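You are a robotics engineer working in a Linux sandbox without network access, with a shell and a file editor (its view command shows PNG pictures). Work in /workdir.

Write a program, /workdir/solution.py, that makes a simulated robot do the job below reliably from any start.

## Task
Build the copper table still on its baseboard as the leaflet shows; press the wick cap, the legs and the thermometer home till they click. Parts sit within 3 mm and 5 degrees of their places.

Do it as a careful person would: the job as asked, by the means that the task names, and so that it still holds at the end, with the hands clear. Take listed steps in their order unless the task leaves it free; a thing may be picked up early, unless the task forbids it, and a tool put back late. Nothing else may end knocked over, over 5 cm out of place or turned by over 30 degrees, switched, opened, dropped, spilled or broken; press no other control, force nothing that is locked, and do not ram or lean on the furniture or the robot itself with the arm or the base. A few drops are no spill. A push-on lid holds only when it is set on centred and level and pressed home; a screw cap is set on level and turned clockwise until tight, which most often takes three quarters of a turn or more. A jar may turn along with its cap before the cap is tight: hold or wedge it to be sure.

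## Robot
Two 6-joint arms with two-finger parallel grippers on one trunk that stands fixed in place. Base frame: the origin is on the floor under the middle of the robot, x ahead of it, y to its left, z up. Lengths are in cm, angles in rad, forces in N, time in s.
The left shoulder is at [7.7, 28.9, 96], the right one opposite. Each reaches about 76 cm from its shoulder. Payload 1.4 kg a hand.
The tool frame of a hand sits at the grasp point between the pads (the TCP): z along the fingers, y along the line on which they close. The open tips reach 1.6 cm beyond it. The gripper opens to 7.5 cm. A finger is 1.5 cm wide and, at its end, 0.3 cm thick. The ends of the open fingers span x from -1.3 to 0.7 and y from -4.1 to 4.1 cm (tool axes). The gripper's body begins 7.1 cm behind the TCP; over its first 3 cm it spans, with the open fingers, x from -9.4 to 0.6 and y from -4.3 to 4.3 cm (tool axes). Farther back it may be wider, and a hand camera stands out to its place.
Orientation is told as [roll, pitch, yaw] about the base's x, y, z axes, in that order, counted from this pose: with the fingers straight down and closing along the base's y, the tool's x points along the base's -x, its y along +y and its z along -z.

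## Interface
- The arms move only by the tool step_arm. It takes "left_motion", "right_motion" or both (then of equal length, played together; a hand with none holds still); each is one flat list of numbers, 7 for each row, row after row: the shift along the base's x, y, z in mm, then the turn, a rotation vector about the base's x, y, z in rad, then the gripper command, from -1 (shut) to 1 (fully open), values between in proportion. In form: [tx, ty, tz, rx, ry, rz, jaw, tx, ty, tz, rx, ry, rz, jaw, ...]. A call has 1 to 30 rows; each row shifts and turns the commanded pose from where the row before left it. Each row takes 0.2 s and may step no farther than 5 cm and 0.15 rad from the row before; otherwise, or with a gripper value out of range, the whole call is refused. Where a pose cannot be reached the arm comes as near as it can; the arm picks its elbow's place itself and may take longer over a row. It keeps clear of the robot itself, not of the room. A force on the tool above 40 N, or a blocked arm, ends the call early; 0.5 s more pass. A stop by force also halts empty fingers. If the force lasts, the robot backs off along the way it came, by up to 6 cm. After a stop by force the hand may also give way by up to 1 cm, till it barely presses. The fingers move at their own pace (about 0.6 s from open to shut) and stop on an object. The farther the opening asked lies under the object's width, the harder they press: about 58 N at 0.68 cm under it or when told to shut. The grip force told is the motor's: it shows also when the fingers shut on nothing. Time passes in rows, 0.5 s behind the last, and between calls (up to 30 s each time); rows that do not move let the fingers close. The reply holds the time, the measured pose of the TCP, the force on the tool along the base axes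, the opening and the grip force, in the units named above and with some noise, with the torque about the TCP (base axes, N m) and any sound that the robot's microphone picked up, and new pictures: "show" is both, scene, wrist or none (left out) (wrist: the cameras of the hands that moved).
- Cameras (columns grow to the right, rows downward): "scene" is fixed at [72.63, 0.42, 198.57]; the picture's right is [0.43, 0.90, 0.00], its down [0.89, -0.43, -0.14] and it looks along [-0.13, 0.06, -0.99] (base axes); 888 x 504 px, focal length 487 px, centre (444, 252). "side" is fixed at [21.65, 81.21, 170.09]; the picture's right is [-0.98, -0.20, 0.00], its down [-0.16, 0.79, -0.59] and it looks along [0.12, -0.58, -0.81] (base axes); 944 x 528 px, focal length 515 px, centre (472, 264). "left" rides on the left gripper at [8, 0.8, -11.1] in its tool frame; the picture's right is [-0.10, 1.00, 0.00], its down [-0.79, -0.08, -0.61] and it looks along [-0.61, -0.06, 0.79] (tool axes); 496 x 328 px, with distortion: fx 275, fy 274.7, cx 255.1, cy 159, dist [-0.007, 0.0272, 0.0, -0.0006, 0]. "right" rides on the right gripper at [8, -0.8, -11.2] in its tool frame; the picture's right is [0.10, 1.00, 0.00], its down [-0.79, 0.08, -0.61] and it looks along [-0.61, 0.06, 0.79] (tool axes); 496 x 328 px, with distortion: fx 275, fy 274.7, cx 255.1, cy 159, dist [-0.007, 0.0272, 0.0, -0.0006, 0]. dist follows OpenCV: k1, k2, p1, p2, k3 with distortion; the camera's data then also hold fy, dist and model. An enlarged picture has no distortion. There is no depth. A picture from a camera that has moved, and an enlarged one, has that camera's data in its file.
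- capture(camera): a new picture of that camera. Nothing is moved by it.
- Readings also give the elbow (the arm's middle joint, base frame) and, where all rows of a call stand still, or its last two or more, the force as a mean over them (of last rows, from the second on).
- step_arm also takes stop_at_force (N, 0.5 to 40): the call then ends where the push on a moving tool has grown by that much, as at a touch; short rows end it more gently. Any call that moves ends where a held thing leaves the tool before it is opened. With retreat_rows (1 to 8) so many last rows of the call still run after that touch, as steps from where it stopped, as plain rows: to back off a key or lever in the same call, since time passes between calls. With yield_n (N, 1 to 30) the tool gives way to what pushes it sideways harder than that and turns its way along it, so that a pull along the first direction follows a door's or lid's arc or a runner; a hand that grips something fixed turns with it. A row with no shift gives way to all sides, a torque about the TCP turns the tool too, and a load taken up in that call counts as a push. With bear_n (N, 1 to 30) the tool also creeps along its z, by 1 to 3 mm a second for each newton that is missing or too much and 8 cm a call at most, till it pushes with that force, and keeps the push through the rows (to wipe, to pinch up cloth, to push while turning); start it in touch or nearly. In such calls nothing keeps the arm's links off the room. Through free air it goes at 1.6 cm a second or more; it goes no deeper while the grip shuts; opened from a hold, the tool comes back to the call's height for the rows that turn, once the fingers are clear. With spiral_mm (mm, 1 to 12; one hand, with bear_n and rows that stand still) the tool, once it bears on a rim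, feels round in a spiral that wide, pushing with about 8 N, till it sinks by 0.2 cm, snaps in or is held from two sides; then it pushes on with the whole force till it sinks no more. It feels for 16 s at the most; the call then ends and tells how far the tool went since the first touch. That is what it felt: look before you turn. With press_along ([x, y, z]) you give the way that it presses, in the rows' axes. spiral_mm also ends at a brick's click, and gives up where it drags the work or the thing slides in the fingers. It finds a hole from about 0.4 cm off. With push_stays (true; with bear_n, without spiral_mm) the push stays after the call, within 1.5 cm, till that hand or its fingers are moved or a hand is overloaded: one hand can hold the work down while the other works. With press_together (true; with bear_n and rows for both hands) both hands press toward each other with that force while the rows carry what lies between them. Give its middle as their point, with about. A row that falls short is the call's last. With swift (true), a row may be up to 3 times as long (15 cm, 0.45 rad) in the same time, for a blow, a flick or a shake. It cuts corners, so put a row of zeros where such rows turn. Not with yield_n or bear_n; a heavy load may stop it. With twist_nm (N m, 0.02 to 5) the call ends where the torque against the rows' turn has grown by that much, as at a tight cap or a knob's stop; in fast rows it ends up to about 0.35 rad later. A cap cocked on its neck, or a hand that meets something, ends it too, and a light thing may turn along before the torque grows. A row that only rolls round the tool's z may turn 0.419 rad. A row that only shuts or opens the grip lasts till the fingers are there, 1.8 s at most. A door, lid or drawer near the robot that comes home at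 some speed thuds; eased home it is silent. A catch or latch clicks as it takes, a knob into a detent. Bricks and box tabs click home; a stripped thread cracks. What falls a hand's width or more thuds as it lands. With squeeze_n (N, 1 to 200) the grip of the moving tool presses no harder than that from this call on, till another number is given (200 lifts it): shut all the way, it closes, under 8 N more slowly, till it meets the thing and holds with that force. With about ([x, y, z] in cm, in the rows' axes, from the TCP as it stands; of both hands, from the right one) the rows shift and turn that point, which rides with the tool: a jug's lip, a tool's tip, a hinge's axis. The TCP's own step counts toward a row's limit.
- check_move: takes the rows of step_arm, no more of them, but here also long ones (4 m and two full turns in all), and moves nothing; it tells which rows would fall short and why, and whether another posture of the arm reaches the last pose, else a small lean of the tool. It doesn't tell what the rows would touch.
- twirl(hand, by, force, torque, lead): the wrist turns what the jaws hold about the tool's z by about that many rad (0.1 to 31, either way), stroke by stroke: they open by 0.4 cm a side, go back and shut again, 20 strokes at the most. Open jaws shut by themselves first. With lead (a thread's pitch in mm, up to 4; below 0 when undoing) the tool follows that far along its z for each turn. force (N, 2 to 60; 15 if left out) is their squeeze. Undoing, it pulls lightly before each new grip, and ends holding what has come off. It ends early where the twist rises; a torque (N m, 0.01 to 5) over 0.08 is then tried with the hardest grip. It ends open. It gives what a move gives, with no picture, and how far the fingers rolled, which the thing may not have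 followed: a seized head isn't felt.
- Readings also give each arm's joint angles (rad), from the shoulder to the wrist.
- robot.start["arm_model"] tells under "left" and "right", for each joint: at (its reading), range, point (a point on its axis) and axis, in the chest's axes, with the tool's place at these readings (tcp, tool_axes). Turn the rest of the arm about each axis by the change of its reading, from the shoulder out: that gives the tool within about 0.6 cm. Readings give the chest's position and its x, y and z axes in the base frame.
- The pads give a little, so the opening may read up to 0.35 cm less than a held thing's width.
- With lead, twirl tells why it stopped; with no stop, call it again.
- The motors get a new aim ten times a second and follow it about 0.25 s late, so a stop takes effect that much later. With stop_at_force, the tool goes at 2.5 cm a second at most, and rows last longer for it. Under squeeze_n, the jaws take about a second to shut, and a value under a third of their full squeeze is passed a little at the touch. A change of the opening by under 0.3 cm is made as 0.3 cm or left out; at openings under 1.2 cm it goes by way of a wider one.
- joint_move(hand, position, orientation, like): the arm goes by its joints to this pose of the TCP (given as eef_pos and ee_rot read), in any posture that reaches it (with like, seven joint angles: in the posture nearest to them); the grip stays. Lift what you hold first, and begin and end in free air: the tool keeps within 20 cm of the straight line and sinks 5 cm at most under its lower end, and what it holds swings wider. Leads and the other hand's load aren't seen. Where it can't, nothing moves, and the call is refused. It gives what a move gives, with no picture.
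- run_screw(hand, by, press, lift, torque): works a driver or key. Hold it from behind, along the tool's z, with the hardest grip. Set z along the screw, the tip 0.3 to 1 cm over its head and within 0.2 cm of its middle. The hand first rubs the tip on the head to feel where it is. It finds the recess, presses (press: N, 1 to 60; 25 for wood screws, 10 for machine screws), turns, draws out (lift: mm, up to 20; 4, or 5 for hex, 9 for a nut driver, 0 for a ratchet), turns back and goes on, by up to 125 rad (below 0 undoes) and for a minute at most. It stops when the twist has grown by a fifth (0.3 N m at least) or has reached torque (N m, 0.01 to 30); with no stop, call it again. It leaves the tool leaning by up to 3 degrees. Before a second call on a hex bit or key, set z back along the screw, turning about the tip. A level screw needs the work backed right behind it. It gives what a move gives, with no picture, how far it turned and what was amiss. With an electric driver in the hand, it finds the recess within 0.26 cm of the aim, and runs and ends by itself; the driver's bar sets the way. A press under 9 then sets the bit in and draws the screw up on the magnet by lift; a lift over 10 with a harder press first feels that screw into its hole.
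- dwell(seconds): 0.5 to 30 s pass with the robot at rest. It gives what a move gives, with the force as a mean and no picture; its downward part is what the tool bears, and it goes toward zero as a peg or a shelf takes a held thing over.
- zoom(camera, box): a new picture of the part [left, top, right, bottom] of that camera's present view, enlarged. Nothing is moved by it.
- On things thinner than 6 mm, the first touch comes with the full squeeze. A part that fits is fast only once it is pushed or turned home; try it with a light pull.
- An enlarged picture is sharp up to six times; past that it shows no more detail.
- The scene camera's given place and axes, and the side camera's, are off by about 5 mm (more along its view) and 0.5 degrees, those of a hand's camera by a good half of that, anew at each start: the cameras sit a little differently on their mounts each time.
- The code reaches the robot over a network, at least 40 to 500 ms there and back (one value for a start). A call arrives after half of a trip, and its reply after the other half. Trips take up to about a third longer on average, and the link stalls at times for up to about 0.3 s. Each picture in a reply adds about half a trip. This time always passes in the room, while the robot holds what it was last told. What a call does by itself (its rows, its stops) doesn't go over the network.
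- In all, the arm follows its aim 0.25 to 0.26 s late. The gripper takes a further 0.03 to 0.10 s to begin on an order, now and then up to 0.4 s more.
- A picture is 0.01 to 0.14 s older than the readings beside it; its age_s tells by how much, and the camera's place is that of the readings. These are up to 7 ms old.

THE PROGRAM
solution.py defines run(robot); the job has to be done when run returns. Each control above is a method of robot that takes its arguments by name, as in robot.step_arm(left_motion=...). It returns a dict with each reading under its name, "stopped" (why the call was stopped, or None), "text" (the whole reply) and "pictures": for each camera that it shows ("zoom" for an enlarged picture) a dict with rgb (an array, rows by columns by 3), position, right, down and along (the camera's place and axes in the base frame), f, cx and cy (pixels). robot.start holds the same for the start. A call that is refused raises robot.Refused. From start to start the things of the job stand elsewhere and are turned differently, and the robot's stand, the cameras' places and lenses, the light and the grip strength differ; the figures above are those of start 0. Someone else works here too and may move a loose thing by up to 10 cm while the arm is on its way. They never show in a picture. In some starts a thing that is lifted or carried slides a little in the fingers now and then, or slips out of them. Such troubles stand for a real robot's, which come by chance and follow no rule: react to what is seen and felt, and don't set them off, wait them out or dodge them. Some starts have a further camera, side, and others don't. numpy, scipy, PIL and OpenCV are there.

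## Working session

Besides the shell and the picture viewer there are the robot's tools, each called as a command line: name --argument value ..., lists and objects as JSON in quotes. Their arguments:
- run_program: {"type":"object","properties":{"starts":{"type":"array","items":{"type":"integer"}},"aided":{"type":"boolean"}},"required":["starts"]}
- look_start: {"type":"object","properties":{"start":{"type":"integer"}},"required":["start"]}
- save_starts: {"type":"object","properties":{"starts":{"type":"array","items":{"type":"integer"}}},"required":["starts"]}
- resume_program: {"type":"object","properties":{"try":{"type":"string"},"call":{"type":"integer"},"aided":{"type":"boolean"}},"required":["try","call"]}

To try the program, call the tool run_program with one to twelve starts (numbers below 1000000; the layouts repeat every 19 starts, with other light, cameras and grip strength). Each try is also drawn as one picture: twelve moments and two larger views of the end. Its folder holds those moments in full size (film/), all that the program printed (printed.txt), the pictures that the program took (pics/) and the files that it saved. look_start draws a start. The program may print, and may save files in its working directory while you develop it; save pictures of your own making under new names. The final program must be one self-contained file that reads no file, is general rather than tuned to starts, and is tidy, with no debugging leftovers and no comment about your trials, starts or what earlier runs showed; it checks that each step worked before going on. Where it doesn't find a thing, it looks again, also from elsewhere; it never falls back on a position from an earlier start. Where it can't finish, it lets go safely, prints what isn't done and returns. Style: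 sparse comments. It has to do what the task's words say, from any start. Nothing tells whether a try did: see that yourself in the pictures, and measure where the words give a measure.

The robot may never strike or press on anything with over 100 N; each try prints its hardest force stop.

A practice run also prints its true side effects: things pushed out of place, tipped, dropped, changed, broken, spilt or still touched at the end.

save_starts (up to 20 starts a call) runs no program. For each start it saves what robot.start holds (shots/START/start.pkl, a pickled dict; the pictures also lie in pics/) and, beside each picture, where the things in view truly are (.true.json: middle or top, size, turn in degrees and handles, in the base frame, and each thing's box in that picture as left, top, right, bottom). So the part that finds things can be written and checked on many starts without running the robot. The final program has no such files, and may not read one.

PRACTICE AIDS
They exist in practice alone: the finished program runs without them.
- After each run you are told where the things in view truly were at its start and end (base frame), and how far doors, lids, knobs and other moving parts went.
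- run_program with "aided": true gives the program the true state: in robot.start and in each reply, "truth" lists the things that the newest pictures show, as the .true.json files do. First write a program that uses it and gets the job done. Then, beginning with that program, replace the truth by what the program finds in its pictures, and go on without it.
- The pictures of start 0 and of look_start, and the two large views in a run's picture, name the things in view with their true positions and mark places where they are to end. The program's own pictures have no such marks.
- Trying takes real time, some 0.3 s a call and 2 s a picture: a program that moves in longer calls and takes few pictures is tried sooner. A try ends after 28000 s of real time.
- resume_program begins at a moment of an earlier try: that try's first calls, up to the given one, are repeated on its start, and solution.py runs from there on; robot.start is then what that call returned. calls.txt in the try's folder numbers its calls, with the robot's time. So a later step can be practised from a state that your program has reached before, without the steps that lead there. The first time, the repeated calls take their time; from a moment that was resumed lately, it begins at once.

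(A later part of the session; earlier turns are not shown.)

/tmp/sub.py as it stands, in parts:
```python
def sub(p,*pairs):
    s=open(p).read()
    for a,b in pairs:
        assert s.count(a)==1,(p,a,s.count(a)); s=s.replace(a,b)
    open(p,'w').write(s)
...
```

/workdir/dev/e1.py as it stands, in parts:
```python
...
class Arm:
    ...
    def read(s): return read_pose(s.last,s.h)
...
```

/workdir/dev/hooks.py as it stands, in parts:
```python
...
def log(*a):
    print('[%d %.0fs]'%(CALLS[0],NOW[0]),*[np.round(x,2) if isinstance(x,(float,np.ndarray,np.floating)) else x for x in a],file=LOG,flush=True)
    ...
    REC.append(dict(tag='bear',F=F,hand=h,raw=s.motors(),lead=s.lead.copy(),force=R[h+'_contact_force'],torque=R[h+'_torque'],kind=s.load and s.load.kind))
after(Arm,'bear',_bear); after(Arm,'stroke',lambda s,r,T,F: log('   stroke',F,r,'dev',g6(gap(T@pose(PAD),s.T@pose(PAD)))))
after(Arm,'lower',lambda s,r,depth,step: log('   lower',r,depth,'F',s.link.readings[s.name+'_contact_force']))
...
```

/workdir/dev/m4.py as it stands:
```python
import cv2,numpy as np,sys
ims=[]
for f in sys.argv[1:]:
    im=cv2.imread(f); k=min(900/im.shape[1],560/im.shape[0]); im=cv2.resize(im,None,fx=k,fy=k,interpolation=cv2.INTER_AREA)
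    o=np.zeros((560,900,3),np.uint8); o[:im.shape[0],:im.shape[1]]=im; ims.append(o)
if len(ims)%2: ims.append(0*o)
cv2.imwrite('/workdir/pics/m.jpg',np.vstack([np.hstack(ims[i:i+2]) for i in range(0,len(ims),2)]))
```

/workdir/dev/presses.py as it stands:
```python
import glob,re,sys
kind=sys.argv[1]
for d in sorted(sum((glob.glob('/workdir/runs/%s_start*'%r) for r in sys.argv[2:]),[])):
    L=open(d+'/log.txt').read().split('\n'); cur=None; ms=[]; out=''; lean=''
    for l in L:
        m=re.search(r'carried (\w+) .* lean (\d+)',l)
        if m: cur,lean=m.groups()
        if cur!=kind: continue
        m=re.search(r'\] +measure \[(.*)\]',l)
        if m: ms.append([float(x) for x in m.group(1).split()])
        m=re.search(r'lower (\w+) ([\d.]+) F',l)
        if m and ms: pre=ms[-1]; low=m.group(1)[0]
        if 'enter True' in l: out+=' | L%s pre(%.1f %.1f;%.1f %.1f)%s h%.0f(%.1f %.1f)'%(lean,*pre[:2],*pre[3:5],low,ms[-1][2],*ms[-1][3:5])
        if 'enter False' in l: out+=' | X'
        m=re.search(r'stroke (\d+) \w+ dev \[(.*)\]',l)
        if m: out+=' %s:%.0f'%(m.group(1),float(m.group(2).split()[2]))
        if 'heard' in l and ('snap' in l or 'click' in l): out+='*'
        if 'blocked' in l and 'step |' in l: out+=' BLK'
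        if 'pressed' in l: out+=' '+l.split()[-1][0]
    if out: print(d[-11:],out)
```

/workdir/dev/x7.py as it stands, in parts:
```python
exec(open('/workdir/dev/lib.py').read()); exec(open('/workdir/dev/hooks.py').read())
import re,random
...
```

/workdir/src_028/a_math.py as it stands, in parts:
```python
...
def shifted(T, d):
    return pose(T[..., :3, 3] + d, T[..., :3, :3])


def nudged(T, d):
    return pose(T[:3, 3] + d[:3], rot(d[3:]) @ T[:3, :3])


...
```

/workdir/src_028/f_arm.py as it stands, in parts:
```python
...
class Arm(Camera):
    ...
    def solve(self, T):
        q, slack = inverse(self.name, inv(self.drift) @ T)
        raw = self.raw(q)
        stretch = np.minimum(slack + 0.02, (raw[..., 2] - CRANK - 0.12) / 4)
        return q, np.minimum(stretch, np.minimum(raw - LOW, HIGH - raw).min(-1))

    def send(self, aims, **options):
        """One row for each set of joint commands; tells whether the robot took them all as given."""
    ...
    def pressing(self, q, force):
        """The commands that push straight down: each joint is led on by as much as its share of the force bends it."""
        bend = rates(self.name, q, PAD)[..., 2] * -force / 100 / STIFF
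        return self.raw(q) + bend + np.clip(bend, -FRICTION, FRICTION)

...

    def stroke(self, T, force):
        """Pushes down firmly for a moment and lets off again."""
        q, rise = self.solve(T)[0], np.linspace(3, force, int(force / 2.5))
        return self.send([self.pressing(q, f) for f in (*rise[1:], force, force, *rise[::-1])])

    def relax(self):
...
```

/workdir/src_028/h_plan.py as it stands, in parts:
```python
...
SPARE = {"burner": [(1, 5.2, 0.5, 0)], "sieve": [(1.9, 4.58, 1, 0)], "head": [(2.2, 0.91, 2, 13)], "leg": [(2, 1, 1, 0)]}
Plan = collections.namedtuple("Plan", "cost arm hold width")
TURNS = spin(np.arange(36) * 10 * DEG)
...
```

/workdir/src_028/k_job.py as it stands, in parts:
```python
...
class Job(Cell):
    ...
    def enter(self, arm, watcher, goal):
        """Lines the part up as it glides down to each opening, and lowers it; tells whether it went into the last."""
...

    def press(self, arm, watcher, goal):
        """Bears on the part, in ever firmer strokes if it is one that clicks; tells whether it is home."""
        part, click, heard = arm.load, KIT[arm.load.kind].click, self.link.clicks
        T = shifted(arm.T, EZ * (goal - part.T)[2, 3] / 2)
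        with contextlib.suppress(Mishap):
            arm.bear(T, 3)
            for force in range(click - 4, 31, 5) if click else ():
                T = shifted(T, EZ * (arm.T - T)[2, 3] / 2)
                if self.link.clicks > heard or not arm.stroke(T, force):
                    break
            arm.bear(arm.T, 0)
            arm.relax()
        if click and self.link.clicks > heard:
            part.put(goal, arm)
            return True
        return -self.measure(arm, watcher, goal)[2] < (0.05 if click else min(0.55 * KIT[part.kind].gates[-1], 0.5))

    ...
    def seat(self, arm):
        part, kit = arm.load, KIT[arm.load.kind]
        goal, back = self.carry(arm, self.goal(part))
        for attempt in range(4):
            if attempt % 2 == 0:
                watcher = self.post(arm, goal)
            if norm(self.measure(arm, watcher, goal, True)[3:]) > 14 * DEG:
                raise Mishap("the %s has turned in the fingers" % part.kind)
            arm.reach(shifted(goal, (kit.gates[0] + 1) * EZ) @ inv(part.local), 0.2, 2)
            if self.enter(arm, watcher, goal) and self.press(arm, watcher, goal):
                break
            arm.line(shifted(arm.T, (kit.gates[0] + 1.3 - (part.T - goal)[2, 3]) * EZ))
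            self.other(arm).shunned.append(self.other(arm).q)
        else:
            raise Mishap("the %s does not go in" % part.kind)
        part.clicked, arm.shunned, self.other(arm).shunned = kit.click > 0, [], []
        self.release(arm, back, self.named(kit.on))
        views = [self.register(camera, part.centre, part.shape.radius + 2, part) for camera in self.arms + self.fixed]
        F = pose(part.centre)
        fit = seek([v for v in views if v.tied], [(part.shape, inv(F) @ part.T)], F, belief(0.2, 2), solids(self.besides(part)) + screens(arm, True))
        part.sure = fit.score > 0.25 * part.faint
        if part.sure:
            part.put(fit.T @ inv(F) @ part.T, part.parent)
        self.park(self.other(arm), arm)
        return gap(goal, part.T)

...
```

```bash
cd /workdir; python3 dev/presses.py thermometer 023 024 025 026 027 028; awk '/STEP thermometer/{f=1} f{print}' runs/028_start68/log.txt | grep -v "trim\|seek" | cut -c1-150 | sed 's/  */ /g' | head -40; grep -n -B8 -A6 "passed its limit" runs/028_start68/log.txt | grep -v "seek" | cut -c1-160 | head -40
```

```text
[812 1266s] STEP thermometer 0 real 2454 cpu 519 mem 380
[812 1266s] choose thermometer inf
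[812 1266s] detour thermometer 5.33 [ 33.67 -46.5 75.8 0. ]
[823 1293s] took thermometer w 0.36 local [-3. 1.4 -1.4 -0.6 -2.9 -0.2]
[826 1299s] carried thermometer w 0.36 lean 39
[836 1308s] lower True 3.6 F [-0.2, 1.0, 2.9]
[840 1312s] set down
[841 1316s] choose thermometer 1.35 right lean 92 z 5.0
[849 1325s] lower True 0.3 F [0.7, -1.7, 0.4]
[852 1328s] took thermometer w 3.42 local [-1.5 0.8 -4.2 0.1 0.5 -0.3]
[854 1334s] carried thermometer w 3.42 lean 92
[855 1340s] post left
[859 1340s] measure [-2. 0.8 51.2 -0.9 -1.1 0.1]
[866 1355s] measure [ 0.4 1. 46.7 0.4 -0.4 -0.3]
[869 1362s] measure [ 0.2 0.9 40.9 0. -0.4 0.3]
[872 1366s] measure [-0.3 -0.6 38. -0. -0.3 0.1]
[875 1371s] lower False 3.8 F [0.1, 1.0, 0.8]
[877 1371s] measure [-0.6 -1.2 34.2 0.5 -0.4 0.2]
[878 1374s] bear 3 dev [-0.2 0.7 -9.1 -1.5 1.1 0.5] F [0.5, 0.6, 1.1] [0.05, 0.01, -0.05] lean 92
[880 1374s] measure [-0.4 -0.7 24.6 -0.9 0.4 0.8]
[880 1374s] enter True
[881 1378s] bear 3 dev [ 0.2 1. 9.4 1.1 -0.7 0.5] F [-0.6, 0.0, 4.9] [-0.07, -0.05, -0.02] lean 92
[882 1380s] stroke 14 True dev [-0.1 2.1 -2.9 0.4 0.1 1.1]
[883 1384s] step | / heard: snap
[883 1384s] stroke 19 True dev [ 0.2 2.5 -14.3 -0.2 0.8 1.2]
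[884 1385s] bear 0 dev [ 0.2 0.9 -0.1 0.2 0.1 0.2] F [0.4, -1.4, -1.1] [0.04, -0.08, 0.03] lean 91
[884 1385s] pressed True
[894 1409s] SEATED [ 0. -0.3 0.3 -0.3 0.4 0.1]
[897 1409s] glance leaf 0.89 base 0.76 bloc 0.89 ring 0.76 boil 0.69 head 0.62 cool 0.65 siev 0.64 burn 0.64 cap 0.00 coil 0.54 ther 0.00 leg 0.00 l
[899 1409s] END real 2667
764-[626 997s] SEATED [-0.7 -0.3 -0.6 -0.1  0.1 -1.3]
765-[631 997s]   glance leaf 0.87 base 0.77 bloc 0.86 ring 0.75 boil 0.71 head 0.68 cool 0.62 siev 0.65 burn 0.64 cap 0.00 coil 0.57 ther 0.46 leg 0.00 leg 0.00
766-[633 997s] STEP coil 0 real 1981 cpu 428 mem 380
767-[633 997s]   choose coil 1.00 right lean 52 z 9.0
770:[643 1016s]    step | stopped in row 1 (right hand): the force on the tool passed its limit at 42 N (the readings are from after the stop); the commanded po
771:[643 1016s]   !! take the right arm was stopped: stopped in row 1 (right hand): the force on the tool passed its limit at 42 N (the readings are from after 
772:[643 1016s] MISHAP the right arm was stopped: stopped in row 1 (right hand): the force on the tool passed its limit at 42 N (the readings are from after the
773-[644 1017s]   recovered [(2.54, None), (3.26, None)]
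774-[651 1026s]   glance leaf 0.86 base 0.77 bloc 0.86 ring 0.75 boil 0.71 head 0.68 cool 0.61 siev 0.65 burn 0.64 cap 0.00 coil 0.61 ther 0.45 leg 0.00 leg 0.0
775-[653 1026s] STEP coil 1 real 2007 cpu 430 mem 380
776-[653 1026s]   choose coil 1.18 right lean 60 z 9.0Traceback (most recent call last):
  File "/workdir/dev/presses.py", line 4, in <module>
    L=open(d+'/log.txt').read().split('\n'); cur=None; ms=[]; out=''; lean=''
      ~~~~^^^^^^^^^^^^^^
FileNotFoundError: [Errno 2] No such file or directory: '/workdir/runs/023_start0/log.txt'
```

```bash
cd /workdir; sed -i "s#^    L=open#    if not glob.glob(d+'/log.txt'): continue\n    L=open#" dev/presses.py; python3 dev/presses.py thermometer 021 022 023 024 025 026 027 028; echo; python3 dev/presses.py leg 025 028 | cut -c1-420
```

```text
021_start40  | L59 pre(-0.1 -0.3;0.4 -0.5)F h24(1.4 -1.2) BLK
024_start38  | L69 pre(-0.5 0.2;-0.1 0.4)F h22(-0.2 0.1) 14:-5* 19:-15 T
024_start41  | L84 pre(-0.4 0.4;-0.2 -0.5)F h25(0.0 -1.7) 14:-2 19:-2* 24:-14 T
024_start50  | L73 pre(0.2 -0.3;-0.3 -0.6)F h25(0.0 -1.6) 14:-2 19:-2* 24:-15 T
024_start51  | L85 pre(0.4 -0.2;-0.0 0.1)F h23(0.3 -0.5) 14:-2* 19:-14 T
025_start48  | L92 pre(-0.6 0.3;-0.2 -0.8)F h23(1.2 -0.9) 14:-2* 19:-15 T
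025_start52  | L66 pre(-0.2 -1.2;-0.1 -0.1)F h32(-0.9 -0.6) 14:8 19:4 24:2 BLK | L70 pre(0.1 -0.7;-0.3 -0.2)F h24(0.3 -1.2) 14:-3 19:-2* 24:-14 T
025_start54  | L92 pre(-0.1 0.1;-0.0 -0.7)F h23(0.9 -1.0) 14:-3* 19:-14 T
025_start55  BLK | L91 pre(-0.2 -0.2;0.6 -0.0)F h23(-0.0 -1.3) 14:-3* 19:-14 T
028_start65  | L85 pre(-0.3 0.5;-0.1 0.6)F h23(-0.4 -0.5)* 14:-13 T
028_start66  | L92 pre(0.2 0.2;-0.3 -0.0)F h23(-0.3 -1.2) 14:-2 19:-2* 24:-13 T
028_start67  | L92 pre(0.1 0.2;-0.3 -0.3)F h26(0.6 -0.8) 14:-2 19:-1* 24:-16 T
028_start68  | L92 pre(-0.3 -0.6;-0.0 -0.3)F h25(-0.9 0.4) 14:-3* 19:-14 T
028_start69  | L84 pre(-0.3 1.5;0.5 -0.3)F h24(1.1 -1.8) 14:4 19:2 24:-5 BLK F | L84 pre(0.5 -0.2;1.0 0.4)F h28(2.0 -0.5) 14:7 19:3 24:2 29:1 F | L84 pre(0.0 -2.6;-1.3 -0.5)F h18(-0.5 -0.7) 14:-1 19:-1 24:-0 29:-0 F | L84 pre(0.3 0.1;-0.3 -0.8)F h18(0.4 -2.4) 14:4 19:2 24:1 BLK F | L92 pre(0.4 -0.1;1.0 -0.2)F h18(1.6 -1.1) 14:2 19:1 24:1 29:-0 F | L92 pre(-0.5 -0.5;-0.1 -0.1)F h26(0.3 -0.7) 14:-1 19:-0 24:-1 29:-13 F | L92 pre(-0.2 -0.3;0.2 -0.2)F h31(0.7 -1.1)* 14:-3 T
028_start70  | L84 pre(0.5 -0.1;-0.2 0.1)F h23(0.8 -0.8) 14:-3* 19:-14 T

025_start42  | L41 pre(0.5 0.4;-0.4 -0.2)T h2(-0.6 -0.1)* 16:-2 T | L43 pre(0.5 0.1;-0.5 0.1)T h2(-0.5 0.4)* 16:-1 T | L26 pre(-1.5 0.0;0.2 1.1)F h7(0.5 0.7)* 16:-2 T
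025_start45  | L15 pre(0.1 -0.3;0.1 -0.2)T h1(0.1 -0.1)* 16:-1 T | L14 pre(0.3 -0.3;0.2 -0.7)T h1(0.2 -0.7)* 16:-1 T | L15 pre(-1.6 -2.0;-1.8 1.5)T h4(-1.4 1.3)* 16:-2 T
025_start46  | L41 pre(0.3 0.2;-0.4 -0.6)F h4(-0.5 -0.3)* 16:-2 T | L24 pre(0.2 -0.0;-0.6 0.3)T h3(-0.7 -0.0)* 16:-2 T | L32 pre(-0.2 -0.5;-0.7 -0.3)T h2(-0.8 -0.2)* 16:-1 T
025_start48  | X | X | X | X | X | X | X | X | L59 pre(-0.2 0.1;0.2 0.3)T h4(0.2 0.4)* 16:-0 T | L25 pre(0.1 -0.5;-0.6 -0.4)T h3(0.2 -0.8)* 16:-2 T | L47 pre(-0.0 -0.0;0.2 -0.2)T h3(0.4 -0.3)* 16:-2 T
025_start49  | L47 pre(0.6 0.5;0.5 -0.9)T h5(0.2 -0.7)* 16:-1 T | L39 pre(-0.0 0.1;0.0 0.2)T h4(-0.1 0.2)* 16:-2 T | L24 pre(-0.5 0.4;-0.5 0.2)T h1(-0.2 0.2)* 16:-1 T
025_start52  | L25 pre(1.0 1.2;-0.0 0.5)T h2(-0.2 0.4)* 16:-1 T | L8 pre(0.1 -0.0;-0.5 0.3)T h1(-0.7 0.4)* 16:-1 T | X | L16 pre(-0.1 0.1;0.2 -0.5)T h4(0.6 -0.8)* 16:-1 T
025_start54  | L50 pre(1.1 -0.1;0.1 0.2)T h2(0.1 0.1)* 16:-1 T | L31 pre(0.2 -0.1;0.3 -0.4)T h2(0.3 -0.5)* 16:-1 T | L51 pre(-0.2 -0.1;-0.2 0.3)T h2(0.1 0.2)* 16:-2 T
025_start55  | L55 pre(-0.1 0.4;-0.3 0.1)T h2(-0.4 -0.0) 16:-1* 21:-1 T | L42 pre(0.4 0.4;0.1 0.1)T h2(0.0 0.1)* 16:-1 T | L55 pre(-0.1 0.4;-0.2 0.0)T h2(-0.2 0.0)* 16:-2 T
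028_start64  | X | L18 pre(0.7 -0.1;0.5 -0.4)F h10(0.9 -0.6)* 16:-4 T | X | X | L9 pre(-0.2 -0.3;-0.8 0.6)T h-0(-0.4 0.0) 16:-21 21:-21 26:-19 | L58 pre(0.3 -0.2;0.0 -0.2)T h2(-0.0 -0.4)* 16:-1 T | L5 pre(0.5 0.4;-0.5 0.3)T h5(0.3 -0.2) 16:-17 21:-16 26:-10 | L8 pre(0.5 0.2;-0.3 0.6)T h0(-0.6 1.1) 16:-17 21:-15 26:-16 T
028_start65  | L40 pre(-0.2 -0.4;-0.2 -0.1)T h3(-0.1 0.2)* 16:-2 T | L84 pre(0.2 -1.2;0.2 0.1)T h4(0.7 -0.3)* 16:-2 T | L35 pre(-0.1 0.2;-0.0 -0.3)T h2(-0.2 -0.1)* 16:-1 T
028_start66  | L39 pre(0.4 -0.0;-0.1 -0.1)F h3(-0.2 0.0)* 16:-1 T | L67 pre(0.4 0.3;0.7 -0.3)T h2(0.8 -0.1)* 16:-2 T | X | L31 pre(-0.4 -0.0;0.3 -0.2)T h2(0.8 -0.6)* 16:-1 T
028_start67  | L31 pre(0.2 0.5;0.1 0.2)T h-0(-0.0 0.2)* 16:-4 T | L27 pre(-1.2 -0.8;-0.7 -0.3)F h7(0.0 -0.8)* 16:-2 T | L46 pre(-0.3 -0.3;-0.6 0.6)T h4(-1.0 0.6)* 16:-2 T
028_start68  | L47 pre(1.2 1.9;-0.3 0.6)F h2(-0.5 0.3)* 16:-1 T | L40 pre(-0.5 -0.2;-0.5 0.1)T h6(-0.6 0.1)* 16:-3 T | L25 pre(-0.3 -0.3;-0.4 -0.5)T h3(-0.3 -0.9)* 16:-1 T
028_start69  | L41 pre(-0.4 -0.0;0.1 -0.0)F h3(-0.3 0.3)* 16:-1 T | L49 pre(-0.1 0.2;-0.3 0.2)T h2(-0.4 0.2)* 16:-1 T | L25 pre(-1.4 -0.7;-0.2 -0.3)T h4(-0.3 -0.5)* 16:-2 T
028_start70  | L40 pre(-1.2 -1.1;-0.1 -0.1)T h2(0.1 -0.4)* 16:-1 T | L34 pre(-0.2 -0.4;-0.5 0.1)T h3(-0.5 -0.1)* 16:-1 T | X | L19 pre(0.3 0.2;0.7 -0.4)F h8(0.9 -0.4)* 16:-2 T
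```

```bash
cd /workdir; python3 - <<'E'
exec(open('dev/sub.py').read())
sub('src/k_job.py',
('''    def press(self, arm, watcher, goal):''','''    def press(self, arm, watcher, goal, sway):'''),
('''        T = shifted(arm.T, EZ * (goal - part.T)[2, 3] / 2)
''','''        T = shifted(goal, (part.T - goal)[:3, 3] * [1, 1, 0.5]) @ inv(part.local)
'''),('arm.stroke(T, force)','arm.stroke(T, force, sway)'),
('''            if self.enter(arm, watcher, goal) and self.press(arm, watcher, goal):
''','''            if self.enter(arm, watcher, goal) and any(self.press(arm, watcher, goal, sway) for sway in SWAYS.get(part.kind, [0])):
'''))
sub('src/h_plan.py',('''Plan = collections''','''# A tight part is pressed straight first, then rocked by so many degrees.
SWAYS = {"thermometer": [0, 2, 3, 2, 4], "leg": [0, 1.5], "cap": [0, 1.5]}
Plan = collections'''))
sub('src/f_arm.py',('''    def stroke(self, T, force):
        """Pushes down firmly for a moment and lets off again."""
        q, rise = self.solve(T)[0], np.linspace(3, force, int(force / 2.5))
        return self.send([self.pressing(q, f) for f in (*rise[1:], force, force, *rise[::-1])])
''','''    def stroke(self, T, force, sway):
        """Pushes down firmly for a moment, rocking the hand by some degrees, and lets off again."""
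        rise = [self.pressing(self.solve(T)[0], f) for f in np.linspace(3, force, int(force / 2.5))]
        rocked = [nudged(T, sway * DEG * np.r_[0, 0, 0, np.cos(a), np.sin(a), 0]) for a in np.arange(8 if sway else 2) * 45 * DEG]
        return self.send([*rise[1:], *self.pressing(self.solve(np.array(rocked))[0], force), *rise[::-1]])
'''))
sub('dev/hooks.py',("lambda s,r,T,F: log('   stroke',F,r,","lambda s,r,T,F,sw: log('   stroke',F,r,"))
E
awk '/STEP leg/{f=1} f{print} /STEP ring/{if(f)exit}' runs/028_start64/log.txt | grep -v "trim\|register\|glance" | cut -c1-150 | sed 's/  */ /g' | awk '/SEATED/{n++} n>=1' | grep -v "seek.*measure" | head -190
```

```text
[216 379s] SEATED [ 0.3 0.6 -0.2 0.3 -0.2 -0. ]
[222 379s] STEP leg 0 real 973 cpu 222 mem 399
[222 379s] choose leg 0.36 right lean 16 z 6.5
[225 389s] seek#158 spot leg score 0.65 n 103 strain 0.5 [ 1. 0.5 -0.6 0.3 -0. 0. ]
[228 392s] seek#159 spot leg score 0.72 n 115 strain 0.1 [ 0.1 -0.1 -0.4 0.1 -0.1 0. ]
[232 397s] seek#160 gauge leg score 0.50 n 78 strain 1.0 [-0.6 -0.3 -0.8 -0.7 3.4 0. ]
[232 397s] seek#161 gauge leg score 0.52 n 75 strain 2.9 [-1.3 -0.4 -4. 0.3 -0.7 0. ]
[232 397s] seek#162 gauge leg score 0.52 n 77 strain 2.2 [ 2.4 0.3 2.4 -0.3 -1.8 0. ]
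[232 397s] seek#163 gauge leg score 0.59 n 72 strain 5.0 [2.9 0.4 4.5 0.2 2.2 0. ]
[232 397s] seek#164 gauge leg score 0.43 n 70 strain 0.4 [ 1.1 0.1 -0.1 0.7 -0.9 -0. ]
[232 397s] seek#165 gauge leg score 0.46 n 73 strain 0.9 [ 1.9 0.2 1.3 0.4 -0.2 -0. ]
[232 397s] took leg w 0.86 local [-3.2 0.1 -0.3 -0.4 -4.8 -0.1]
[234 401s] seek#166 gauge leg score 0.53 n 79 strain 0.6 [-0.6 -0.1 -0.4 -2.5 4.5 0.1]
[234 401s] seek#167 gauge leg score 0.52 n 84 strain 0.4 [ 0.1 0.3 -2.2 -0.6 0.8 0.1]
[234 401s] seek#168 gauge leg score 0.48 n 80 strain 2.4 [-2.8 -1.1 -5. -1.8 2.1 0.2]
[234 401s] seek#169 gauge leg score 0.45 n 83 strain 0.9 [ 2.2 1.1 -1.5 0.2 -3. 0.1]
[234 401s] seek#170 gauge leg score 0.46 n 85 strain 1.0 [ 0.5 0.3 -3.5 0.3 -2.5 0.1]
[234 401s] seek#171 gauge leg score 0.57 n 81 strain 0.5 [-0.8 0.2 0.1 -1.2 2.8 0.1]
[236 404s] seek#172 gauge leg score 0.54 n 97 strain 0.5 [ 0.8 0.3 -0.7 -2.3 3.8 0. ]
[236 404s] seek#173 gauge leg score 0.58 n 99 strain 0.1 [ 0.6 0. 0.2 -0.8 1.4 -0.1]
[236 404s] seek#174 gauge leg score 0.50 n 96 strain 0.4 [ 0.8 0. -1.9 -0.1 -1.3 0. ]
[236 404s] seek#175 gauge leg score 0.47 n 94 strain 0.7 [-1.9 -0.7 0.8 -1.9 5.1 -0. ]
[236 404s] seek#176 gauge leg score 0.53 n 98 strain 0.9 [-1.3 -0.6 0.5 -2.5 6.3 -0.1]
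[236 404s] seek#177 gauge leg score 0.53 n 101 strain 0.5 [ 1.1 0.2 -1.5 0.6 -2.8 0. ]
[238 406s] seek#178 gauge leg score 0.56 n 100 strain 0.8 [-2.2 -0.1 1.3 1. -4. 0.1]
[238 406s] seek#179 gauge leg score 0.55 n 107 strain 1.3 [-4.1 -0.9 -1.1 0.3 1.2 0.1]
[238 406s] seek#180 gauge leg score 0.41 n 93 strain 1.4 [-3.5 -0.2 -0.3 -0.9 4.4 0.2]
[238 406s] seek#181 gauge leg score 0.49 n 108 strain 1.2 [-3.2 -0.4 2.6 0.4 0.7 0.1]
[238 406s] seek#182 gauge leg score 0.54 n 109 strain 1.3 [-3.6 -0.3 -0.7 -0.8 3.9 0.1]
[238 406s] seek#183 gauge leg score 0.48 n 109 strain 1.1 [-2.2 -0.2 1.6 1.7 -5.6 0.1]
[238 406s] carried leg w 0.86 lean 9
[239 414s] post left
[241 414s] seek#187 gauge leg score 0.41 n 163 strain 2.0 [-2.2 -0.8 -2.6 0.7 -2. -0. ]
[241 414s] seek#188 gauge leg score 0.31 n 178 strain 2.5 [-3.7 -0.8 2.3 0.9 -0.7 0.2]
[241 414s] seek#189 gauge leg score 0.40 n 163 strain 1.1 [-1.9 -0.7 0.6 0.7 -2. -0. ]
[241 414s] seek#190 gauge leg score 0.30 n 177 strain 3.6 [-5. -1.3 -2. 0.7 -0.4 0.1]
[241 414s] seek#191 gauge leg score 0.40 n 149 strain 0.1 [ 0.6 0.1 -0.2 -0.3 0.8 -0. ]
[241 414s] seek#192 gauge leg score 0.31 n 178 strain 9.4 [-6.1 -1.3 -2.3 -0.6 6.1 0.2]
[241 414s] measure [ 6.4 3.3 27.3 1.8 -5.8 0.4]
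[245 421s] seek#196 gauge leg score 0.42 n 181 strain 6.4 [-3. -0.8 -0.1 -0.7 1.9 0. ]
[245 421s] measure [-6.7 -2.3 23.6 -0.7 1.9 -0.1]
[248 426s] seek#200 gauge leg score 0.39 n 204 strain 2.3 [ 1.2 -0. 0.5 0.6 -1.7 0. ]
[248 426s] measure [ 3.6 1.5 21.6 0.4 -0.3 -0.2]
[251 429s] seek#204 gauge leg score 0.38 n 203 strain 1.0 [ 0. -0.1 0. 0.5 -1.3 0. ]
[251 429s] measure [ 3.4 1.1 15.7 0.7 -0.9 -0.1]
[254 434s] seek#208 gauge leg score 0.40 n 189 strain 6.1 [-2.1 -1. -0.7 -0.7 2.6 0. ]
[254 434s] measure [-7.7 -2.8 15.1 -0.2 2.9 0. ]
[257 438s] seek#212 gauge leg score 0.32 n 199 strain 0.2 [ 0.1 -0.4 -0.2 -0.2 -0.1 0. ]
[257 438s] measure [ 1.9 -1. 12.7 -0.9 1.4 0.1]
[261 447s] seek#216 gauge leg score 0.37 n 205 strain 4.8 [ 1. 1.2 0.8 0.8 -2.4 -0. ]
[261 447s] measure [ 4.7 2. 21.5 0.7 -2.5 -0.2]
[261 447s] enter False
[264 450s] seek#220 gauge leg score 0.40 n 168 strain 0.4 [-1.1 -0.2 0.1 0.4 -1.5 0. ]
[264 450s] seek#221 gauge leg score 0.29 n 177 strain 1.5 [-2. -0.1 -2.6 0.7 -0.3 0.1]
[264 450s] seek#222 gauge leg score 0.38 n 177 strain 3.1 [-4.5 -1.1 -0.9 -0.1 2.3 0. ]
[264 450s] seek#223 gauge leg score 0.29 n 163 strain 0.7 [-1.2 0.3 -1. 0.6 0.5 0. ]
[264 450s] seek#224 gauge leg score 0.28 n 178 strain 8.3 [-6.7 -1.1 1. -0.2 5. 0.1]
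[264 450s] seek#225 gauge leg score 0.26 n 185 strain 2.4 [-3.3 -0.4 0.9 0.5 2.4 0.2]
[264 450s] measure [ 5.6 1.9 21.6 0.9 -3.7 -0.1]
[270 469s] seek#229 gauge leg score 0.44 n 204 strain 2.4 [-1.5 -1.1 0.1 -0.3 1.1 0. ]
[270 469s] measure [-5.4 -1.2 25.2 -0.4 1.3 0.1]
[273 474s] seek#233 gauge leg score 0.37 n 201 strain 0.9 [ 0.5 0.5 -0.2 0.3 -1.1 -0. ]
[273 474s] measure [ 3. 0.4 13.3 -0.2 0.5 0. ]
[276 478s] seek#237 gauge leg score 0.36 n 204 strain 0.7 [ 1.1 0.1 -0.1 0.2 -0.6 0. ]
[276 478s] measure [ 2.5 0.3 13.9 0.1 0.3 0. ]
[279 481s] seek#241 gauge leg score 0.37 n 208 strain 0.5 [ 0.4 -0.2 0.4 0.3 -0.8 0. ]
[279 481s] measure [ 2.9 0.8 21.3 0.5 -0.3 0.1]
[282 485s] seek#245 gauge leg score 0.32 n 196 strain 9.7 [-3.6 -0.9 -0.5 -0.8 2.7 -0. ]
[282 485s] measure [-6.9 -2.6 15.2 -0.5 2.9 -0. ]
[285 493s] seek#249 gauge leg score 0.36 n 213 strain 1.6 [ 0.6 0.6 0.2 0.4 -1.6 -0. ]
[285 493s] measure [ 3.9 2. 15.8 1.1 -1.1 0.2]
[285 493s] enter False
[287 498s] post left
[289 498s] seek#253 gauge leg score 0.36 n 168 strain 0.6 [ 1.4 0.1 -1.1 0.5 -1.3 0.1]
[289 498s] seek#254 gauge leg score 0.28 n 168 strain 1.6 [-3.1 -0.9 -0.4 0.9 -1. 0.2]
[289 498s] seek#255 gauge leg score 0.32 n 160 strain 0.5 [ 0.1 -0.2 -1.2 0.5 0.8 0.2]
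[289 498s] seek#256 gauge leg score 0.27 n 161 strain 1.9 [-0.3 0.4 -3.6 0.7 0. -0. ]
[289 498s] seek#257 gauge leg score 0.25 n 154 strain 7.1 [-5.3 -0.7 -1.9 -0.1 5.2 0.1]
[289 498s] seek#258 gauge leg score 0.31 n 172 strain 5.0 [ 5.4 1.6 -3.2 0.5 -1.2 -0.1]
[289 498s] measure [ 6.1 2.5 26.8 1.5 -2.2 0.3]
[293 510s] seek#262 gauge leg score 0.36 n 213 strain 0.6 [ 0.3 0.5 -0.1 -0.3 0.8 -0. ]
[293 510s] measure [-3.3 0.7 22. -0.4 0.9 0.1]
[296 514s] seek#266 gauge leg score 0.34 n 222 strain 2.1 [-1.1 -0.4 -1.5 -0.4 0.9 -0. ]
[296 514s] measure [ 1. 2.1 15.2 -0.6 1. 0.1]
[300 524s] seek#270 gauge leg score 0.31 n 217 strain 0.1 [-0.2 0. -0.4 0. 0. -0. ]
[300 524s] measure [-3.4 0.1 13.6 -0.5 0.7 0.1]
[303 527s] seek#274 gauge leg score 0.31 n 227 strain 0.3 [ 0.3 -0.2 -0.4 -0.1 0.5 0. ]
[303 527s] measure [-1.3 -1.4 17.5 -0.7 0.4 0.1]
[306 531s] seek#278 gauge leg score 0.31 n 225 strain 0.6 [ 0.6 0.3 -0.3 -0.4 0.7 -0. ]
[306 531s] measure [-1.2 -0.9 17.6 -0.8 0.8 0.1]
[309 537s] seek#282 gauge leg score 0.31 n 226 strain 1.0 [-0.4 -0.4 -1.2 -0.3 0.5 0. ]
[309 537s] measure [-0.2 -0.3 13.2 -0.8 0.6 0. ]
[313 543s] lower True 1.32 F [-2.4, -1.5, -1.1]
[315 543s] seek#286 gauge leg score 0.32 n 195 strain 0.4 [ 0.2 0.4 -0.1 0.3 -0.4 -0. ]
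[315 543s] measure [-0.1 -0.3 -0.1 -0.4 0. -0. ]
[315 543s] enter True
[316 546s] bear 3 dev [-0.9 -1. -6.5 -0.3 0.3 -0. ] F [-0.2, 0.2, 0.1] [0.0, 0.03, 0.0] lean 2
[317 550s] stroke 16 True dev [ -3.3 -3.1 -21.2 -1.3 1.8 -0. ]
[318 554s] stroke 21 True dev [ -5.2 -4. -20.8 -1.4 2.1 0.1]
[319 558s] stroke 26 True dev [ -4.6 -3.5 -18.9 -1.1 1.5 0. ]
[320 559s] bear 0 dev [ 0.4 0.2 -0.5 0. -0.1 -0. ] F [2.7, 2.0, -0.7] [0.03, -0.01, -0.01] lean 2
[322 559s] seek#290 gauge leg score 0.23 n 124 strain 0.5 [-0.9 -0.2 -0.4 -0. 0.1 -0. ]
[322 559s] !! measure the leg is not seen in the fingers
[322 559s] !! press the leg is not seen in the fingers
[322 559s] !! seat the leg is not seen in the fingers
[322 559s] MISHAP the leg is not seen in the fingers
[324 564s] recovered [(6.4, None), (0.86, 'leg')]
[332 575s] STEP leg 1 real 1255 cpu 276 mem 399
[334 583s] seek#291 gauge leg score 0.52 n 116 strain 0.4 [ 1.3 0.7 1.5 1. -1.1 0.1]
[334 583s] seek#292 gauge leg score 0.48 n 115 strain 0.6 [-1.9 -1.4 0.7 -0.6 2.2 0.1]
[334 583s] seek#293 gauge leg score 0.52 n 117 strain 0.6 [ 0.8 0.3 1. -2.4 4.5 0.1]
[334 583s] seek#294 gauge leg score 0.45 n 105 strain 0.8 [-1.7 -1. 0.1 -2.8 5.3 -0. ]
[334 583s] seek#295 gauge leg score 0.40 n 99 strain 1.2 [-2.4 -1.2 0. -3.2 5.7 -0.1]
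[334 583s] seek#296 gauge leg score 0.50 n 109 strain 0.1 [-0.1 -0.1 -1.2 0. 0.4 0. ]
[334 583s] carried leg w 0.86 lean 1
[335 591s] post left
[337 591s] seek#300 gauge leg score 0.31 n 176 strain 0.5 [-0.7 -0.5 -0. -1.1 1.4 0. ]
[337 591s] seek#301 gauge leg score 0.30 n 195 strain 5.1 [-5.1 -3.3 -1.8 -0.8 2.1 0.1]
[337 591s] seek#302 gauge leg score 0.25 n 180 strain 1.5 [ 1.6 1.2 0.9 -1. 2.6 0. ]
[337 591s] seek#303 gauge leg score 0.21 n 188 strain 3.1 [ 1.3 1.3 -2. -1.2 3.8 0. ]
[337 591s] seek#304 gauge leg score 0.23 n 171 strain 2.8 [-1.7 -0.4 -3.2 -0.5 2.6 0. ]
[337 591s] seek#305 gauge leg score 0.23 n 176 strain 2.5 [ 1.9 1.6 -2.1 -1.5 2.9 -0. ]
[337 591s] measure [-3.8 2.9 30.2 0.1 1.2 0.2]
[341 603s] seek#309 gauge leg score 0.28 n 217 strain 3.1 [-1.2 -0.4 0.1 -1.4 1.7 -0. ]
[341 603s] measure [-3.8 -3.3 18.7 -1.8 1.6 0.1]
[344 611s] seek#313 gauge leg score 0.22 n 217 strain 2.5 [ 0.1 -0.7 -0.4 -0.6 1.9 -0. ]
[344 611s] !! measure the leg is not seen in the fingers
[344 611s] !! enter the leg is not seen in the fingers
[344 611s] !! seat the leg is not seen in the fingers
[344 611s] MISHAP the leg is not seen in the fingers
[346 615s] recovered [(6.4, None), (0.86, 'leg')]
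[354 626s] STEP leg 2 real 1333 cpu 289 mem 399
[356 639s] seek#314 gauge leg score 0.44 n 115 strain 1.1 [-0.3 -1.2 1.2 5. -1.9 0.6]
[356 639s] seek#315 gauge leg score 0.41 n 112 strain 1.1 [-1.3 -2.6 0.7 0.5 1.1 0.2]
[356 639s] seek#316 gauge leg score 0.48 n 115 strain 1.1 [ 0.6 0.5 2.7 3. -0.8 0.4]
[356 639s] seek#317 gauge leg score 0.37 n 108 strain 1.4 [-2. -3.1 1.1 1.6 0.5 0.2]
[356 639s] seek#318 gauge leg score 0.38 n 112 strain 2.4 [-2.4 -4.1 0.5 -4.6 4.3 -0.3]
[356 639s] seek#319 gauge leg score 0.44 n 104 strain 3.9 [-3. -3.8 0.2 -9.5 7. -1. ]
[358 643s] seek#320 gauge leg score 0.51 n 108 strain 0.4 [ 1.8 0.6 1.6 -0.4 1.4 -0.1]
[358 643s] seek#321 gauge leg score 0.46 n 110 strain 1.2 [ 0.4 0.6 2.7 -1.8 6.3 -0.8]
[358 643s] seek#322 gauge leg score 0.41 n 111 strain 0.8 [-2.8 -0.4 1. -0.4 3. -0.4]
[358 643s] seek#323 gauge leg score 0.37 n 104 strain 1.5 [-3.6 -0.3 1.8 0. 2.1 -0.4]
[358 643s] seek#324 gauge leg score 0.50 n 109 strain 1.3 [ 1.4 0.5 1.5 -2.4 7.7 -0.8]
[358 643s] seek#325 gauge leg score 0.41 n 106 strain 0.7 [-1.5 0. 1.4 1.8 -4.1 0.4]
[358 643s] carried leg w 0.86 lean 7
[369 658s] lower True 3.6 F [1.5, 1.4, -0.4]
[373 662s] seek#326 spot leg score 0.03 n 124 strain 2.7 [ 5.7 -3.2 0.3 0. 0.1 -0.2]
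[373 662s] !! set_down the leg is not where it was
[373 662s] MISHAP the leg is not where it was
[373 662s] recovered [(6.4, None), (2.27, None)]
[392 694s] seek#328 examine leg score 0.58 n 85 strain 0.2 [-0.4 -1.6 -0.7 0.2 -0.4 0.2]
[392 694s] seek#329 examine leg score 0.41 n 73 strain 0.3 [-2.3 -1.1 1.4 -0.1 0.3 0.2]
[392 694s] seek#330 examine leg score 0.36 n 84 strain 3.5 [ -1.8 1.6 -12.7 7.2 -5.9 -4.2]
[392 694s] seek#331 examine leg score 0.41 n 73 strain 1.6 [ -2.3 5. -17.7 -1.7 6.4 3.3]
[392 694s] seek#332 examine leg score 0.08 n 91 strain 0.3 [-1.7 2.1 -9.7 0.2 -0.1 0.3]
[392 694s] seek#333 examine leg score 0.30 n 80 strain 1.7 [-3.2 0.9 -4.3 -2.3 6.6 3.3]
[392 694s] examined leg True [27.82 15.06 74.53 0.83 0.56 0.01]
[392 694s] find leg scene Changes sure 0 [27.82 15.06 74.53 0.01]
[394 694s] STEP leg 3 real 1422 cpu 308 mem 399
[394 694s] choose leg 5.50 left lean 60 z 6.5
[394 694s] detour leg 11.0 [27.01 32.24 74.5 0. ]
[396 724s] seek#334 spot leg score 0.59 n 111 strain 0.7 [ 2.3 1.8 -0.8 0.6 -0.8 -0.2]
[398 726s] seek#335 spot leg score 0.53 n 125 strain 0.1 [ 0.2 0.1 -0.4 0.1 -0.1 0.2]
[402 730s] lower True 0.3 F [0.6, 0.2, 4.5]
[405 733s] seek#336 gauge leg score 0.72 n 68 strain 0.2 [-0.2 0.4 -0.1 0.3 0. -0.4]
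[405 733s] seek#337 gauge leg score 0.69 n 69 strain 2.2 [ 0.4 0.5 3.4 -0.7 1.4 -0.4]
[405 733s] seek#338 gauge leg score 0.68 n 68 strain 1.5 [-1.8 -0.4 -1.9 -0.2 0.9 -0.1]
[405 733s] seek#339 gauge leg score 0.69 n 68 strain 0.8 [ 0.9 0.3 1.6 -1. 1.3 0. ]
[405 733s] seek#340 gauge leg score 0.54 n 78 strain 1.7 [-1. -1.6 1.4 -1.4 1.3 -0.8]
[405 733s] seek#341 gauge leg score 0.65 n 74 strain 0.3 [-0.4 -0.6 -0.3 -0.2 -0.1 -0.7]
[405 733s] took leg w 0.88 local [ 0.2 0.4 -1.1 -0.4 -0.6 0.3]
[407 740s] seek#342 gauge leg score 0.85 n 71 strain 0.5 [-0.8 -0. -0.2 0.3 0.8 -0.3]
[407 740s] seek#343 gauge leg score 0.85 n 71 strain 1.1 [-1.3 0.6 -0.9 4.1 4.2 -0.4]
[407 740s] seek#344 gauge leg score 0.85 n 68 strain 1.7 [-0.5 -0.4 -4.1 -2.5 -1.9 -0.3]
[407 740s] seek#345 gauge leg score 0.84 n 72 strain 4.6 [-3.4 3.2 6.8 -0.1 0.9 -0.3]
[407 740s] seek#346 gauge leg score 0.71 n 69 strain 2.3 [-1. 0.3 4.8 -3.7 -2.5 -0.3]
[407 740s] seek#347 gauge leg score 0.85 n 71 strain 2.4 [-0.4 -0.3 4.6 -5.2 -4.1 -0.2]
[407 740s] carried leg w 0.88 lean 58
[408 748s] post right
[410 748s] seek#351 gauge leg score 0.83 n 132 strain 0.1 [ 0.2 -0.3 0.1 0.5 0.5 -0. ]
[410 748s] seek#352 gauge leg score 0.83 n 132 strain 2.7 [ 0.2 -0.3 -4.8 0.5 0.6 -0. ]
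[410 748s] seek#353 gauge leg score 0.82 n 132 strain 9.2 [-0.2 0.2 5. 5.6 5.2 -0.1]
[410 748s] seek#354 gauge leg score 0.61 n 123 strain 7.0 [-1.5 1.7 2.4 5.2 5. -0.1]
[410 748s] seek#355 gauge leg score 0.82 n 132 strain 11.1 [ 0.3 -0.2 9.9 0.4 0.5 -0. ]
[410 748s] seek#356 gauge leg score 0.82 n 132 strain 7.1 [ 0.7 -0.8 5.1 -4.6 -4. 0.1]
[410 748s] measure [-6.7 5.9 25.7 1.6 2.4 -0.2]
[414 755s] seek#360 gauge leg score 0.61 n 156 strain 0.1 [ 0.1 -0.1 0.4 0.1 0.2 -0. ]
[414 755s] measure [ 0.5 -0.4 19.5 -0. -0.3 0.2]
[417 757s] seek#364 gauge leg score 0.63 n 158 strain 0.1 [-0.2 -0.1 -0.1 -0.1 -0.1 -0. ]
[417 757s] measure [ 0.3 -0.2 18.1 0. -0.2 0.2]
```

```bash
cd /workdir/runs/028_start64; python3 ../../dev/m4.py fits/163.jpg fits/179.jpg fits/187.jpg fits/200.jpg fits/282.jpg fits/290.jpg
```

```text
(no output)
```

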